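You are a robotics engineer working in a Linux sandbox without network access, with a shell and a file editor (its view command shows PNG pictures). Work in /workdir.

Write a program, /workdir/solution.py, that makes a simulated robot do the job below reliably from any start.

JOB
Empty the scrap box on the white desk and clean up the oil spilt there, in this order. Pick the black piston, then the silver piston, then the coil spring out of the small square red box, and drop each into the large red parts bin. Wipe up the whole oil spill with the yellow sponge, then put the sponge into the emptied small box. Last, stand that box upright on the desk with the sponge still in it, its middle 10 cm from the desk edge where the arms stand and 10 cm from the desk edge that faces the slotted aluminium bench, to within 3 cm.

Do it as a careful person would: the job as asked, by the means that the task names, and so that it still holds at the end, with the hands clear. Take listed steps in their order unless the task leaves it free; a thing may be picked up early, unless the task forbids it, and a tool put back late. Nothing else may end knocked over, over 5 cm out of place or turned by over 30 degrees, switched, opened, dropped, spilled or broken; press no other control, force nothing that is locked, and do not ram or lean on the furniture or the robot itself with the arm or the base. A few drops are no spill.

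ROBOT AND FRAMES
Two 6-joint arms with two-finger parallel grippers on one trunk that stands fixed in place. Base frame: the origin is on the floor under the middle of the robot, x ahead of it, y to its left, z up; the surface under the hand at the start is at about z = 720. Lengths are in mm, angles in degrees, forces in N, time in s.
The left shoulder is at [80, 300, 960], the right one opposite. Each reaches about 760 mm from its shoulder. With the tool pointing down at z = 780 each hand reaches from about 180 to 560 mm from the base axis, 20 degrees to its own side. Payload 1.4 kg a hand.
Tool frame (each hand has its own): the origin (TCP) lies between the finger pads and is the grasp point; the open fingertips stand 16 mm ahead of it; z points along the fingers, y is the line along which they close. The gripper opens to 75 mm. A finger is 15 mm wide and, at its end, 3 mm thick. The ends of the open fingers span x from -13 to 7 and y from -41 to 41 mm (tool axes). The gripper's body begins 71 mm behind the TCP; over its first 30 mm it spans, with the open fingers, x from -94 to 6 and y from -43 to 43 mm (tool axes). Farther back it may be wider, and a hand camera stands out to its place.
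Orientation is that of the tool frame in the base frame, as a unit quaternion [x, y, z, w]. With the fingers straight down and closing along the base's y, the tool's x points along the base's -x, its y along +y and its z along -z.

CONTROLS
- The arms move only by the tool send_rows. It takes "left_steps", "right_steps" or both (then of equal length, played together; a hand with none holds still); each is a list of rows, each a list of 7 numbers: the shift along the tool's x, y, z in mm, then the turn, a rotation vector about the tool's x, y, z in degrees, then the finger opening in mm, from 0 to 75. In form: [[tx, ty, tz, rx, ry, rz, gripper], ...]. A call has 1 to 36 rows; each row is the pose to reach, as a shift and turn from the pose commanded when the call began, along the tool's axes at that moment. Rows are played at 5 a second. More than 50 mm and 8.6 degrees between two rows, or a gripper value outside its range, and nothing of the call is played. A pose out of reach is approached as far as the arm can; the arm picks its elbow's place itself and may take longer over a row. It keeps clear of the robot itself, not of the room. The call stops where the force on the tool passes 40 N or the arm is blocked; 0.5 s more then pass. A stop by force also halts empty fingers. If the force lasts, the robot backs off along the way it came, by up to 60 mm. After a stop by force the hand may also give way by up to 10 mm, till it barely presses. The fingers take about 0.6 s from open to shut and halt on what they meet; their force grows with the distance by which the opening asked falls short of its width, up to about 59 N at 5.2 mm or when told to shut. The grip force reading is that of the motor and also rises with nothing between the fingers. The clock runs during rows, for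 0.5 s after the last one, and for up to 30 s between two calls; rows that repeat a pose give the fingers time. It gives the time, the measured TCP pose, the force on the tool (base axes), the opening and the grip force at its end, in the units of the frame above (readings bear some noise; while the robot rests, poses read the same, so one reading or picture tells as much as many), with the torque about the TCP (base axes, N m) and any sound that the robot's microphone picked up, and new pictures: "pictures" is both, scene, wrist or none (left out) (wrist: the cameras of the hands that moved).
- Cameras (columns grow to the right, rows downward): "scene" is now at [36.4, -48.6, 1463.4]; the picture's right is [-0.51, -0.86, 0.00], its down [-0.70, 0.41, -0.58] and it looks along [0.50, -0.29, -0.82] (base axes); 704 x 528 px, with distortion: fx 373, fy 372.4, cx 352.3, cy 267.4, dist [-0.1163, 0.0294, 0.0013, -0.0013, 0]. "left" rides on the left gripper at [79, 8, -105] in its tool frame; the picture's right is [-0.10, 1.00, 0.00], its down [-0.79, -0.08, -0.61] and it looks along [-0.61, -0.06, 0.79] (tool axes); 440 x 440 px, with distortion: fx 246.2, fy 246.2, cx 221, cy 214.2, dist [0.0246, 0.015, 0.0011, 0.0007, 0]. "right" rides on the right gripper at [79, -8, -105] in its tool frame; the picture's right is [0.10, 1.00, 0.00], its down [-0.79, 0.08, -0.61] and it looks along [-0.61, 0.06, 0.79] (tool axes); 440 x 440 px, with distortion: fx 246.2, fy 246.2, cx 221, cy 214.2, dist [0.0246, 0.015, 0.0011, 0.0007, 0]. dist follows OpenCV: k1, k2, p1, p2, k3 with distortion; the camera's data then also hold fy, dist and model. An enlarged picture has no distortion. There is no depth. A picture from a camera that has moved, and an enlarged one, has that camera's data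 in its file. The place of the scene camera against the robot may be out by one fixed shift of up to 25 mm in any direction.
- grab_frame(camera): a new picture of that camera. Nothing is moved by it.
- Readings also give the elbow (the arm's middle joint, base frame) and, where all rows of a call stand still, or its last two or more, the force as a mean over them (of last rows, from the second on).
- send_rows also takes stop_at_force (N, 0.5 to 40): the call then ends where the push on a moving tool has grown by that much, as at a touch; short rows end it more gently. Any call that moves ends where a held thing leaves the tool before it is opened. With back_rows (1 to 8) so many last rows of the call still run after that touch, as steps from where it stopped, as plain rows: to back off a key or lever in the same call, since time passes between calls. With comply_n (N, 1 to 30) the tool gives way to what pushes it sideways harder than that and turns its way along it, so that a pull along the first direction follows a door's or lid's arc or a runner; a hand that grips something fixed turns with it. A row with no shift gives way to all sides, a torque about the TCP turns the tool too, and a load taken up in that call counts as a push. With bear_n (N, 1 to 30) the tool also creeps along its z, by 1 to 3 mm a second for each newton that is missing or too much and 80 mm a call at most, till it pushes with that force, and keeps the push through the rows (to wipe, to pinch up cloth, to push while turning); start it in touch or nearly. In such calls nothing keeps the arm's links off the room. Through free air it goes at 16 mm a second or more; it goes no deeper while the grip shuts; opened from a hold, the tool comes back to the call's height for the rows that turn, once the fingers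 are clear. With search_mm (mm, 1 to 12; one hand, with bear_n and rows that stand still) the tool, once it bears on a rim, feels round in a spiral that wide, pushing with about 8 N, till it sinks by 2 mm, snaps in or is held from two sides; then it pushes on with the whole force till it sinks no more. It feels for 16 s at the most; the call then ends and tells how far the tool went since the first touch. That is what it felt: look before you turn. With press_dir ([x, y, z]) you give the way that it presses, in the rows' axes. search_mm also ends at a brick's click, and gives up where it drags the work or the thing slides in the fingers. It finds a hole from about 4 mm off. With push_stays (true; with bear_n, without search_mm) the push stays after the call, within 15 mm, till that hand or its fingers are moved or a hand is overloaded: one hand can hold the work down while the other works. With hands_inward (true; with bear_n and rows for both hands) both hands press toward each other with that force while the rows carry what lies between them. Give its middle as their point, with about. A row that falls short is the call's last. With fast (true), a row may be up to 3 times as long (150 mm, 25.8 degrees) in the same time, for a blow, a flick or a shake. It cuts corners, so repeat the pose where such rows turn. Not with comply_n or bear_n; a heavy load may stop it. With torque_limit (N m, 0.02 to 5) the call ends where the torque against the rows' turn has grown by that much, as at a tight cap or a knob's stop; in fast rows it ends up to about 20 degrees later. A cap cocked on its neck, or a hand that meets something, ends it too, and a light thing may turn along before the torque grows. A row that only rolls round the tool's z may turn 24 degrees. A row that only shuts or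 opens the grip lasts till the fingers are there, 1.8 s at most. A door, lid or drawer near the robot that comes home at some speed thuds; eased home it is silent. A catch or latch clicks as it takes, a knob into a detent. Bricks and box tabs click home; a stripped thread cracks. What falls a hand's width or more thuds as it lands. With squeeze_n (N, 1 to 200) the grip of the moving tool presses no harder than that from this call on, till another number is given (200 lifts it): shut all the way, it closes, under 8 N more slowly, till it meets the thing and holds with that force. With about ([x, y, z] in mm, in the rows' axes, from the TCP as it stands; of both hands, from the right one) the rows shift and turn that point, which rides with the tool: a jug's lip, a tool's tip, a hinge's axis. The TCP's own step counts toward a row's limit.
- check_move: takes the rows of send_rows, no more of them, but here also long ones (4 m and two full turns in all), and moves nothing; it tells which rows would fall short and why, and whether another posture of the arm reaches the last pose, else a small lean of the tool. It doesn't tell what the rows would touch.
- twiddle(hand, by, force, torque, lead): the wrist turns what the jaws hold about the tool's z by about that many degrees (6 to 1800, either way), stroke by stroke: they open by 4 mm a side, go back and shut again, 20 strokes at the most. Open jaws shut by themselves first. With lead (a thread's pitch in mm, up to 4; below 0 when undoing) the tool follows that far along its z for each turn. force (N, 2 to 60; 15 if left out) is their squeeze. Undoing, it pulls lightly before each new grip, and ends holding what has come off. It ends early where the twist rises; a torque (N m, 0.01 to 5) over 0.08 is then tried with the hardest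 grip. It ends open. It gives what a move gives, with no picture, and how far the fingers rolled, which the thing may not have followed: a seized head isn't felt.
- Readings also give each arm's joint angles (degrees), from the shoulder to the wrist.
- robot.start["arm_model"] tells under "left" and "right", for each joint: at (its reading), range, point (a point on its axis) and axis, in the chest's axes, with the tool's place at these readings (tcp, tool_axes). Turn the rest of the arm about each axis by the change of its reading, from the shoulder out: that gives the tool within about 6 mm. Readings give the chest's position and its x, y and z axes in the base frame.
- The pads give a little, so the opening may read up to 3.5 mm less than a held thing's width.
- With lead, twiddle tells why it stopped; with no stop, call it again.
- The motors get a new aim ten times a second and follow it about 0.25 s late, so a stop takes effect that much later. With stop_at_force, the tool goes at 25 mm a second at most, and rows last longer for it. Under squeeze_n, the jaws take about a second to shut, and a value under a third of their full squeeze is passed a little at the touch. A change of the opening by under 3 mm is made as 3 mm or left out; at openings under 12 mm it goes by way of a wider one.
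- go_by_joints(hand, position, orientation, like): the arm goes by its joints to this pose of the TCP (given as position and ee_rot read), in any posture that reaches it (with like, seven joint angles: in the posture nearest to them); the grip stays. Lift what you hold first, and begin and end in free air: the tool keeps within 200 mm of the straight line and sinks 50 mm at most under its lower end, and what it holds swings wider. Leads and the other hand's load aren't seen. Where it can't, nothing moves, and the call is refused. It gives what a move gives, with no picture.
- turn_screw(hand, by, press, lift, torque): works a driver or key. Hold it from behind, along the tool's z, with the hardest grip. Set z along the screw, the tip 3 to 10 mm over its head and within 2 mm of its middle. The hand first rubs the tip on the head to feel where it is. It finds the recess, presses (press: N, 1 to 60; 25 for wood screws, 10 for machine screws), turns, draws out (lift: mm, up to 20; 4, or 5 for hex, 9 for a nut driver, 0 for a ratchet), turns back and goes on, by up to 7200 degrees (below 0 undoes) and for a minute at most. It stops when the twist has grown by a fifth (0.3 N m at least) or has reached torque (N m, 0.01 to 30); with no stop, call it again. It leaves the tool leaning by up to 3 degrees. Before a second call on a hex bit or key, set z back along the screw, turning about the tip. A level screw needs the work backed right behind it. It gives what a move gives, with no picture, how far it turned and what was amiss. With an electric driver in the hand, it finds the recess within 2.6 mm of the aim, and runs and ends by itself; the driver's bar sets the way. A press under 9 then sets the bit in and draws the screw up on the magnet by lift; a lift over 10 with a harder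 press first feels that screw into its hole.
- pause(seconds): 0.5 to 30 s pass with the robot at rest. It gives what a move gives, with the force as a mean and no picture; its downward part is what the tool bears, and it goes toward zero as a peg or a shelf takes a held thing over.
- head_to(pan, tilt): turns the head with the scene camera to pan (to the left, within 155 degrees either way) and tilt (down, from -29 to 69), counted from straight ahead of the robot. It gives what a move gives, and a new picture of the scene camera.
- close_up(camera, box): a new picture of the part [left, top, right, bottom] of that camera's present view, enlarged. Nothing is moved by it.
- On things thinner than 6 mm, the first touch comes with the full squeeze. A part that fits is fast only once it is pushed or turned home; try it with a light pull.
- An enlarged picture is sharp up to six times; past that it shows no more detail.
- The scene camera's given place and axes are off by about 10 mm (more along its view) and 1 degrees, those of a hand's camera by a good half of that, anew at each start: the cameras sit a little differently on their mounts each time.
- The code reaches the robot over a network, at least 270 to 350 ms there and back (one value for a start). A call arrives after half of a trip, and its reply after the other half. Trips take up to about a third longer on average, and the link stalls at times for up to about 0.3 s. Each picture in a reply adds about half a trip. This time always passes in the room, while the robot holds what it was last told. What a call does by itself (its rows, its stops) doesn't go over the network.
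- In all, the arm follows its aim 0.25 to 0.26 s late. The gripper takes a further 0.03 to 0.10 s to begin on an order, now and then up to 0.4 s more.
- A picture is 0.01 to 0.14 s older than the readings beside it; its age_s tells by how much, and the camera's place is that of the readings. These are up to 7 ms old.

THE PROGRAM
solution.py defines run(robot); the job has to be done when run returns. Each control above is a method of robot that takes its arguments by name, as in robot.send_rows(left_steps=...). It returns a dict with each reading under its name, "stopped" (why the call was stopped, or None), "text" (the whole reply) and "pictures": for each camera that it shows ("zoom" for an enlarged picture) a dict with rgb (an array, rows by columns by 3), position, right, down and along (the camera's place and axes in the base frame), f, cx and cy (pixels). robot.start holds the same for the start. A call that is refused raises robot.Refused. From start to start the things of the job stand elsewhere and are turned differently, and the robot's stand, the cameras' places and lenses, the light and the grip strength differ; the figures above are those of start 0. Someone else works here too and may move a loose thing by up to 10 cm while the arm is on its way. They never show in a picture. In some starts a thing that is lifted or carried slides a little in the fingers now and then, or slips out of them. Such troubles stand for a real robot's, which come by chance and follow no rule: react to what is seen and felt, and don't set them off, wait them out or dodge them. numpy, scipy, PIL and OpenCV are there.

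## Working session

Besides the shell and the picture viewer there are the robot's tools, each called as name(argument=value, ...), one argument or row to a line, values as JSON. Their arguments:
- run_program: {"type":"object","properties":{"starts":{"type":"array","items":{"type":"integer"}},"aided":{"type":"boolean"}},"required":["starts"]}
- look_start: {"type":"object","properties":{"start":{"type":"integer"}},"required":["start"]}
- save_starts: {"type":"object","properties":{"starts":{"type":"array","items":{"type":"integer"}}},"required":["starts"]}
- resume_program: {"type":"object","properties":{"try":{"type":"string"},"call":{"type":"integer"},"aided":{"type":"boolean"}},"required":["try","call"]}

Start 0 reads:
t: 0.0
left_position: [397.0, 300.7, 885.3]
left_ee_rot: [0.001, 1.0, -0.003, 0.0]
left_ft_force: [-1.2, -0.2, -0.6]
left_wrist_torque: [0.0, 0.0, 0.01]
left_grip_width: 74.9
left_grip_force: 0.1
left_joint angles: [-0.3, 26.7, 0.0, 93.2, 60.1, 89.7, -0.3]
left_elbow: [199.1, 301.1, 1196.0]
right_position: [398.1, -302.2, 884.7]
right_ee_rot: [-0.001, 1.0, -0.001, 0.003]
right_ft_force: [0.7, 0.5, 0.4]
right_wrist_torque: [0.0, 0.0, -0.01]
right_grip_width: 74.9
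right_grip_force: 0.1
right_joint angles: [-0.2, 26.8, 0.0, 93.3, 59.7, 90.1, -0.3]
right_elbow: [199.0, -301.0, 1196.0]
chest position: [0.1, -0.1, 960.2]
chest axes: [[1.0, 0.0, 0.0], [0.0, 1.0, 0.0], [0.0, 0.0, 1.0]]
head pan, tilt: [-30.5, 54.7]
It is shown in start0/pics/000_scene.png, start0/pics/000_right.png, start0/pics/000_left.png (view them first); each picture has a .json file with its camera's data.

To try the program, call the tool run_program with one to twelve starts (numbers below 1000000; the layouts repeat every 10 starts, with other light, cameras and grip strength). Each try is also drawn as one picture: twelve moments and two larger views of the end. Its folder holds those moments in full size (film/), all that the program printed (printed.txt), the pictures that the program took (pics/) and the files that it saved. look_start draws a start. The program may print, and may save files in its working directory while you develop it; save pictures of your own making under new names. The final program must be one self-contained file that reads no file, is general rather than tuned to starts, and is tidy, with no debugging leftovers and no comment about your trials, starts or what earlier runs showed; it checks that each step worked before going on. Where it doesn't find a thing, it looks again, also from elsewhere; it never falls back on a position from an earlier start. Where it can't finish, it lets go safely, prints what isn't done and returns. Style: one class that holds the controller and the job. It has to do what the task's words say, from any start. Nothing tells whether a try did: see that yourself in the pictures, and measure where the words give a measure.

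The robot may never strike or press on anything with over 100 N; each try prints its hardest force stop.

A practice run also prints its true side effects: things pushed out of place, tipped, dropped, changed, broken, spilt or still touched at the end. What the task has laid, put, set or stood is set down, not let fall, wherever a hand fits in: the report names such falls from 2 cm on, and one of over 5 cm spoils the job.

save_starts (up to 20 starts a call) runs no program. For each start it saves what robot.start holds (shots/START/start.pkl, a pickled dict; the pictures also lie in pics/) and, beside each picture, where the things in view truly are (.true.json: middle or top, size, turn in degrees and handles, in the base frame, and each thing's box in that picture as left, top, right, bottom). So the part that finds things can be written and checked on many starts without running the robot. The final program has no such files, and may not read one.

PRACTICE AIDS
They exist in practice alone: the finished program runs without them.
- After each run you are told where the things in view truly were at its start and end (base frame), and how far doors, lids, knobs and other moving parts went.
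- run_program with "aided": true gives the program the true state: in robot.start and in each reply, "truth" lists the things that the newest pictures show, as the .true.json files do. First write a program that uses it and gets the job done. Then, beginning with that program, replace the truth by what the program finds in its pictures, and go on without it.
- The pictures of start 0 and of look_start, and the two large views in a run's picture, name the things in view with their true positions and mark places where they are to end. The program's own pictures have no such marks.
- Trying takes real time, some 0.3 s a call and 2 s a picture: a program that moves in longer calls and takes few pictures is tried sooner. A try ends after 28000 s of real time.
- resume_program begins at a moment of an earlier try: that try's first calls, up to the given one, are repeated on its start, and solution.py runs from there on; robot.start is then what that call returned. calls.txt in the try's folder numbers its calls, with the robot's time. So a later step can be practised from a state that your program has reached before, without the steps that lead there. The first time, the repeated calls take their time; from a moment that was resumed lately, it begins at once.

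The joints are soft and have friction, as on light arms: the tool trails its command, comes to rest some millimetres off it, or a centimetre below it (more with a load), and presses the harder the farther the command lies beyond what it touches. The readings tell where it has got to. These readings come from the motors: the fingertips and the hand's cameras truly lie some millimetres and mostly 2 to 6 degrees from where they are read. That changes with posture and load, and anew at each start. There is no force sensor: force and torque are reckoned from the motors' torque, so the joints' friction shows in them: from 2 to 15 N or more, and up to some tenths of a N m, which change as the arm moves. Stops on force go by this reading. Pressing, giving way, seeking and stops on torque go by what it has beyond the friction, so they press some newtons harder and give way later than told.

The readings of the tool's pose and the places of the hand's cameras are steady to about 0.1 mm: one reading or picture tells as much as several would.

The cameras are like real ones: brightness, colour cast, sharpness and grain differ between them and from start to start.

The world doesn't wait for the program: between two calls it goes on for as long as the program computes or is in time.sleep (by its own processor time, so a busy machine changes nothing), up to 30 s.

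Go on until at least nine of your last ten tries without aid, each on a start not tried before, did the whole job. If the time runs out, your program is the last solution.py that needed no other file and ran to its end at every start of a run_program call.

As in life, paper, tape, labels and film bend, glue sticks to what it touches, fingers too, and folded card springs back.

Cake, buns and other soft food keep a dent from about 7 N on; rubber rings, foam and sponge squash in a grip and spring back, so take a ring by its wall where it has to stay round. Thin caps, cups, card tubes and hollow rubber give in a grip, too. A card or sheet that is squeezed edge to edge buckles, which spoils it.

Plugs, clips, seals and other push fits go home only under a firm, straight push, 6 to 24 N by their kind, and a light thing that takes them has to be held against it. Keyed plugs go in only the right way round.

```bash
cd /workdir; ls -laR . | head -50; cat start0/pics/*.json; nproc; python3 -c "import cv2, numpy, scipy; print(cv2.__version__, numpy.__version__, scipy.__version__)"
```

```text
.:
total 16
drwxr-xr-x  4 agent agent 4096 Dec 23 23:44 .
drwxr-xr-x 22 root  root  4096 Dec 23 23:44 ..
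drwxr-xr-x  2 agent agent 4096 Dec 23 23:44 pics
drwxr-xr-x  3 agent agent 4096 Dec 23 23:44 start0

./pics:
total 8
drwxr-xr-x 2 agent agent 4096 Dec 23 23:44 .
drwxr-xr-x 4 agent agent 4096 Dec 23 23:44 ..

./start0:
total 12
drwxr-xr-x 3 agent agent 4096 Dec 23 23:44 .
drwxr-xr-x 4 agent agent 4096 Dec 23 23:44 ..
drwxr-xr-x 2 agent agent 4096 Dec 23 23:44 pics

./start0/pics:
total 1096
drwxr-xr-x 2 agent agent   4096 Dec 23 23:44 .
drwxr-xr-x 3 agent agent   4096 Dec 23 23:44 ..
-rw-r--r-- 1 agent agent    270 Jan  1  1970 000_left.json
-rw-r--r-- 1 agent agent 291110 Jan  1  1970 000_left.png
-rw-r--r-- 1 agent agent    271 Jan  1  1970 000_right.json
-rw-r--r-- 1 agent agent 308060 Jan  1  1970 000_right.png
-rw-r--r-- 1 agent agent    275 Jan  1  1970 000_scene.json
-rw-r--r-- 1 agent agent 491605 Jan  1  1970 000_scene.png
{"position": [317.3, 310.0, 989.5], "right": [0.0994, 0.995, -0.0071], "down": [0.7866, -0.0742, 0.6129], "along": [0.6093, -0.0665, -0.79], "f": 246.2, "cx": 221.0, "cy": 214.2, "fy": 246.2, "dist": [0.0246, 0.015, 0.0011, 0.0007, 0], "model": "radial", "age_s": 0.034}{"position": [318.5, -309.3, 988.9], "right": [-0.0982, 0.9952, -0.0042], "down": [0.7832, 0.0799, 0.6166], "along": [0.614, 0.0573, -0.7872], "f": 246.2, "cx": 221.0, "cy": 214.2, "fy": 246.2, "dist": [0.0246, 0.015, 0.0011, 0.0007, 0], "model": "radial", "age_s": 0.03}{"position": [36.4, -48.6, 1463.4], "right": [-0.5082, -0.8612, 0.0], "down": [-0.7024, 0.4145, -0.5786], "along": [0.4983, -0.2941, -0.8156], "f": 373.0, "cx": 352.3, "cy": 267.4, "fy": 372.4, "dist": [-0.1163, 0.0294, 0.0013, -0.0013, 0], "model": "radial", "age_s": 0.053}2
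4.12.0 2.3.5 1.16.1
```

View /workdir/start0/pics/000_scene.png

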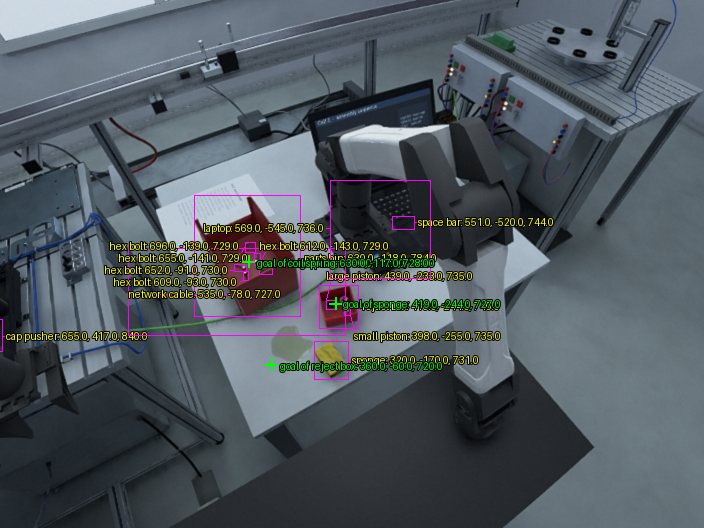

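View /workdir/start0/pics/000_right.png

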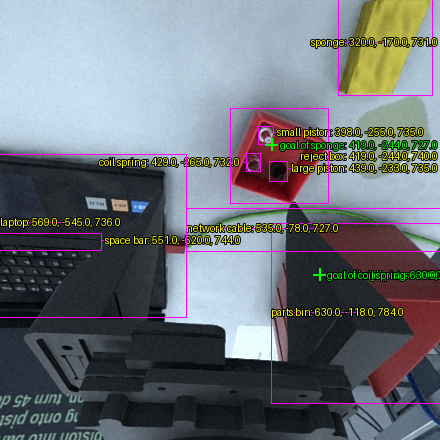

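View /workdir/start0/pics/000_left.png

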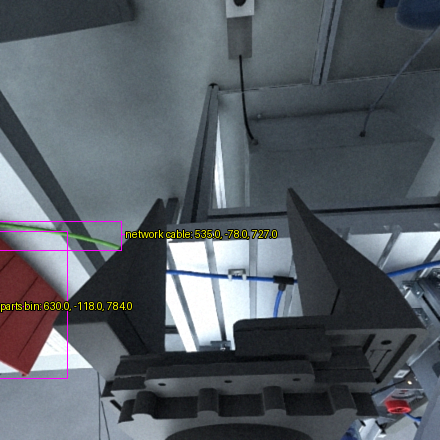

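save_starts(
  starts=[0,1,2,3,4,5,6,7,8,9,10,11,12,13,14,15,16,17,18,19],
)

```text
shots/0: start.pkl, pics/000_scene.true.json, pics/000_right.true.json, pics/000_left.true.json
shots/1: start.pkl, pics/000_scene.true.json, pics/000_right.true.json, pics/000_left.true.json
shots/2: start.pkl, pics/000_scene.true.json, pics/000_right.true.json, pics/000_left.true.json
shots/3: start.pkl, pics/000_scene.true.json, pics/000_right.true.json, pics/000_left.true.json
shots/4: start.pkl, pics/000_scene.true.json, pics/000_right.true.json, pics/000_left.true.json
shots/5: start.pkl, pics/000_scene.true.json, pics/000_right.true.json, pics/000_left.true.json
shots/6: start.pkl, pics/000_scene.true.json, pics/000_right.true.json, pics/000_left.true.json
shots/7: start.pkl, pics/000_scene.true.json, pics/000_right.true.json, pics/000_left.true.json
shots/8: start.pkl, pics/000_scene.true.json, pics/000_right.true.json, pics/000_left.true.json
shots/9: start.pkl, pics/000_scene.true.json, pics/000_right.true.json, pics/000_left.true.json
shots/10: start.pkl, pics/000_scene.true.json, pics/000_right.true.json, pics/000_left.true.json
shots/11: start.pkl, pics/000_scene.true.json, pics/000_right.true.json, pics/000_left.true.json
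shots/12: start.pkl, pics/000_scene.true.json, pics/000_right.true.json, pics/000_left.true.json
shots/13: start.pkl, pics/000_scene.true.json, pics/000_right.true.json, pics/000_left.true.json
shots/14: start.pkl, pics/000_scene.true.json, pics/000_right.true.json, pics/000_left.true.json
shots/15: start.pkl, pics/000_scene.true.json, pics/000_right.true.json, pics/000_left.true.json
shots/16: start.pkl, pics/000_scene.true.json, pics/000_right.true.json, pics/000_left.true.json
shots/17: start.pkl, pics/000_scene.true.json, pics/000_right.true.json, pics/000_left.true.json
shots/18: start.pkl, pics/000_scene.true.json, pics/000_right.true.json, pics/000_left.true.json
shots/19: start.pkl, pics/000_scene.true.json, pics/000_right.true.json, pics/000_left.true.json
```

```bash
cd /workdir; ls shots/0/pics; cat shots/0/pics/000_scene.true.json; echo; python3 -c "
import pickle
d=pickle.load(open('shots/0/start.pkl','rb'))
for k,v in d.items():
    if k=='pictures':
        for c,p in v.items(): print(c,{a:(b if a!='rgb' else b.shape) for a,b in p.items()})
    else: print(k,v)
"
```

```text
000_left.json
000_left.png
000_left.true.json
000_right.json
000_right.png
000_right.true.json
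000_scene.json
000_scene.png
000_scene.true.json
{"time_s": 0.0, "things": [{"name": "large piston", "centre": [439.0, -233.0, 735.0], "size": [20.0, 20.0, 22.0], "yaw": 163.0, "tilt": 0, "foot_top_z": [724.0, 746.0], "box": [326, 300, 335, 309]}, {"name": "parts bin", "centre": [630.0, -118.0, 784.0], "size": [150.0, 235.0, 125.0], "yaw": 93.0, "tilt": 1, "foot_top_z": [720.0, 848.0], "handles": [[744.0, -112.0, 786.0]], "box": [194, 195, 300, 316]}, {"name": "small piston", "centre": [398.0, -255.0, 735.0], "size": [16.0, 16.0, 22.0], "yaw": 163.0, "tilt": 0, "foot_top_z": [724.0, 746.0], "box": [344, 308, 350, 315]}, {"name": "coil spring", "centre": [429.0, -265.0, 732.0], "size": [15.0, 15.0, 16.0], "yaw": 163.0, "tilt": 0, "foot_top_z": [724.0, 740.0]}, {"name": "sponge", "centre": [320.0, -170.0, 731.0], "corners": [[289.0, -192.0, 732.0], [353.0, -189.0, 732.0], [351.0, -148.0, 732.0], [287.0, -151.0, 732.0]], "top_z": 742.0, "box": [314, 341, 348, 379]}, {"name": "reject box", "centre": [419.0, -244.0, 740.0], "size": [75.0, 75.0, 40.0], "yaw": 163.0, "tilt": 0, "foot_top_z": [720.0, 760.0], "box": [319, 285, 358, 328]}, {"name": "white desk", "top": [520.0, -150.0, 720.0], "size": [440.0, 300.0], "yaw": -180.0}, {"name": "cap pusher", "centre": [655.0, 417.0, 840.0], "moves": "slides", "axis": [1.0, 0.0, 0.0], "now": 0.0, "shut_open": [0.0, 74.0], "box": [-11, 319, 2, 351]}, {"name": "space bar", "centre": [551.0, -520.0, 744.0], "handles": [[551.0, -520.0, 745.0]], "moves": "slides", "axis": [0.0, 0.0, -1.0], "now": -0.0, "shut_open": [0.0, 2.0], "box": [392, 216, 414, 229]}, {"name": "network cable", "centre": [535.0, -78.0, 727.0], "corners": [[563.0, -341.0, 733.0], [600.0, 194.0, 750.0], [600.0, 194.0, 750.0], [534.0, -310.0, 728.0]], "top_z": 750.0, "box":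 [128, 248, 345, 335]}, {"name": "hex bolt", "centre": [612.0, -143.0, 729.0], "size": [34.0, 12.0, 10.0], "yaw": 102.0, "tilt": 3, "foot_top_z": [723.0, 735.0], "box": [259, 264, 272, 274]}, {"name": "hex bolt", "centre": [609.0, -93.0, 730.0], "size": [34.0, 12.0, 10.0], "yaw": 169.0, "tilt": 4, "foot_top_z": [724.0, 736.0], "box": [243, 271, 248, 280]}, {"name": "hex bolt", "centre": [655.0, -141.0, 729.0], "size": [34.0, 12.0, 10.0], "yaw": -32.0, "tilt": 5, "foot_top_z": [723.0, 735.0], "box": [254, 253, 260, 265]}, {"name": "laptop", "centre": [569.0, -545.0, 736.0], "size": [401.0, 258.0, 32.0], "yaw": -93.0, "tilt": 0, "foot_top_z": [720.0, 752.0], "box": [330, 180, 430, 278]}, {"name": "hex bolt", "centre": [652.0, -91.0, 730.0], "size": [34.0, 12.0, 10.0], "yaw": 35.0, "tilt": 3, "foot_top_z": [724.0, 736.0], "box": [234, 264, 246, 271]}, {"name": "hex bolt", "centre": [696.0, -139.0, 729.0], "size": [34.0, 12.0, 10.0], "yaw": -166.0, "tilt": 4, "foot_top_z": [723.0, 735.0], "box": [245, 242, 255, 252]}]}
stopped None
text t: 0.0
left_position: [397.0, 300.7, 885.3]
left_ee_rot: [0.001, 1.0, -0.003, 0.0]
left_ft_force: [-1.2, -0.2, -0.6]
left_wrist_torque: [0.0, 0.0, 0.01]
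left_grip_width: 74.9
left_grip_force: 0.1
left_joint angles: [-0.3, 26.7, 0.0, 93.2, 60.1, 89.7, -0.3]
left_elbow: [199.1, 301.1, 1196.0]
right_position: [398.1, -302.2, 884.7]
right_ee_rot: [-0.001, 1.0, -0.001, 0.003]
right_ft_force: [0.7, 0.5, 0.4]
right_wrist_torque: [0.0, 0.0, -0.01]
right_grip_width: 74.9
right_grip_force: 0.1
right_joint angles: [-0.2, 26.8, 0.0, 93.3, 59.7, 90.1, -0.3]
right_elbow: [199.0, -301.0, 1196.0]
chest position: [0.1, -0.1, 960.2]
chest axes: [[1.0, 0.0, 0.0], [0.0, 1.0, 0.0], [0.0, 0.0, 1.0]]
head pan, tilt: [-30.5, 54.7]
t 0.0
left_position [397.0, 300.7, 885.3]
left_ee_rot [0.001, 1.0, -0.003, 0.0]
left_ft_force [-1.2, -0.2, -0.6]
left_wrist_torque [0.0, 0.0, 0.01]
left_grip_width 74.9
left_grip_force 0.1
left_joint angles [-0.3, 26.7, 0.0, 93.2, 60.1, 89.7, -0.3]
left_elbow [199.1, 301.1, 1196.0]
right_position [398.1, -302.2, 884.7]
right_ee_rot [-0.001, 1.0, -0.001, 0.003]
right_ft_force [0.7, 0.5, 0.4]
right_wrist_torque [0.0, 0.0, -0.01]
right_grip_width 74.9
right_grip_force 0.1
right_joint angles [-0.2, 26.8, 0.0, 93.3, 59.7, 90.1, -0.3]
right_elbow [199.0, -301.0, 1196.0]
chest position [0.1, -0.1, 960.2]
chest axes [[1.0, 0.0, 0.0], [0.0, 1.0, 0.0], [0.0, 0.0, 1.0]]
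head pan, tilt [-30.5, 54.7]
scene {'position': array([  36.4,  -48.6, 1463.4]), 'right': array([-0.5082, -0.8612,  0.    ]), 'down': array([-0.7024,  0.4145, -0.5786]), 'along': array([ 0.4983, -0.2941, -0.8156]), 'f': 373.0, 'cx': 352.3, 'cy': 267.4, 'fy': 372.4, 'dist': array([-0.1163,  0.0294,  0.0013, -0.0013,  0.    ]), 'model': 'radial', 'age_s': 0.053, 'rgb': (528, 704, 3)}
right {'position': array([ 318.5, -309.3,  988.9]), 'right': array([-0.0982,  0.9952, -0.0042]), 'down': array([0.7832, 0.0799, 0.6166]), 'along': array([ 0.614 ,  0.0573, -0.7872]), 'f': 246.2, 'cx': 221.0, 'cy': 214.2, 'fy': 246.2, 'dist': array([0.0246, 0.015 , 0.0011, 0.0007, 0.    ]), 'model': 'radial', 'age_s': 0.03, 'rgb': (440, 440, 3)}
left {'position': array([317.3, 310. , 989.5]), 'right': array([ 0.0994,  0.995 , -0.0071]), 'down': array([ 0.7866, -0.0742,  0.6129]), 'along': array([ 0.6093, -0.0665, -0.79  ]), 'f': 246.2, 'cx': 221.0, 'cy': 214.2, 'fy': 246.2, 'dist': array([0.0246, 0.015 , 0.0011, 0.0007, 0.    ]), 'model': 'radial', 'age_s': 0.034, 'rgb': (440, 440, 3)}
arm_model {'left': {'at': [-0.26, 26.71, 0.0, 93.19, 60.13, 89.68, -0.32], 'range': [[-148.0, 173.0], [-88.0, 118.0], [0.0, 0.0], [2.0, 175.0], [-88.0, 88.0], [2.0, 178.0], [-118.0, 118.0]], 'point': [[60.0, 300.0, -40.9], [80.0, 300.1, 0.0], [80.0, 300.1, 0.0], [198.6, 300.6, 235.8], [441.0, 301.7, 165.8], [480.4, 301.9, 91.7], [440.9, 301.5, 56.5]], 'axis': [[0.0, 0.0, -1.0], [-0.0045, 1.0, 0.0], [0.0, 0.0, 0.0], [-0.0045, 1.0, 0.0], [-0.0045, 1.0, 0.0], [1.0, 0.0045, -0.0004], [0.0004, 0.0056, 1.0]], 'slides': [False, False, False, False, False, False, False], 'tcp': [396.9, 300.8, -74.5], 'tool_axes': [[-1.0, 0.0012, 0.0004], [0.0012, 1.0, -0.0056], [-0.0004, -0.0056, -1.0]]}, 'right': {'at': [-0.24, 26.77, 0.0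, 93.27, 59.67, 90.1, -0.34], 'range': [[-148.0, 173.0], [-88.0, 118.0], [0.0, 0.0], [2.0, 175.0], [-88.0, 88.0], [2.0, 178.0], [-118.0, 118.0]], 'point': [[60.0, -300.0, -40.9], [80.0, -300.1, 0.0], [80.0, -300.1, 0.0], [198.9, -300.6, 235.7], [441.0, -301.6, 165.0], [480.9, -301.8, 91.2], [441.6, -301.7, 55.7]], 'axis': [[0.0, 0.0, 1.0], [0.0042, 1.0, 0.0], [0.0, 0.0, 0.0], [0.0042, 1.0, 0.0], [0.0042, 1.0, 0.0], [-1.0, 0.0042, -0.0051], [0.0051, -0.0018, -1.0]], 'slides': [False, False, False, False, False, False, False], 'tcp': [398.2, -302.0, -75.5], 'tool_axes': [[-1.0, -0.0018, -0.0051], [-0.0018, 1.0, -0.0018], [0.0051, -0.0018, -1.0]]}}
```

```bash
cd /workdir; mkdir -p tmp; python3 -c "
from PIL import Image
import numpy as np
ims=[Image.open(f'shots/{i}/pics/000_scene.png').crop((100,60,620,480)) for i in range(12)]
W,H=ims[0].size
for k in range(2):
  o=Image.new('RGB',(W*3,H*2))
  for i in range(6): o.paste(ims[k*6+i],((i%3)*W,(i//3)*H))
  o.save(f'tmp/sc{k}.png')
ims=[Image.open(f'shots/{i}/pics/000_right.png') for i in range(12)]
W,H=ims[0].size
o=Image.new('RGB',(W*4,H*3))
for i in range(12): o.paste(ims[i],((i%4)*W,(i//4)*H))
o.save(f'tmp/r.png')
"
```

```text
(no output)
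```

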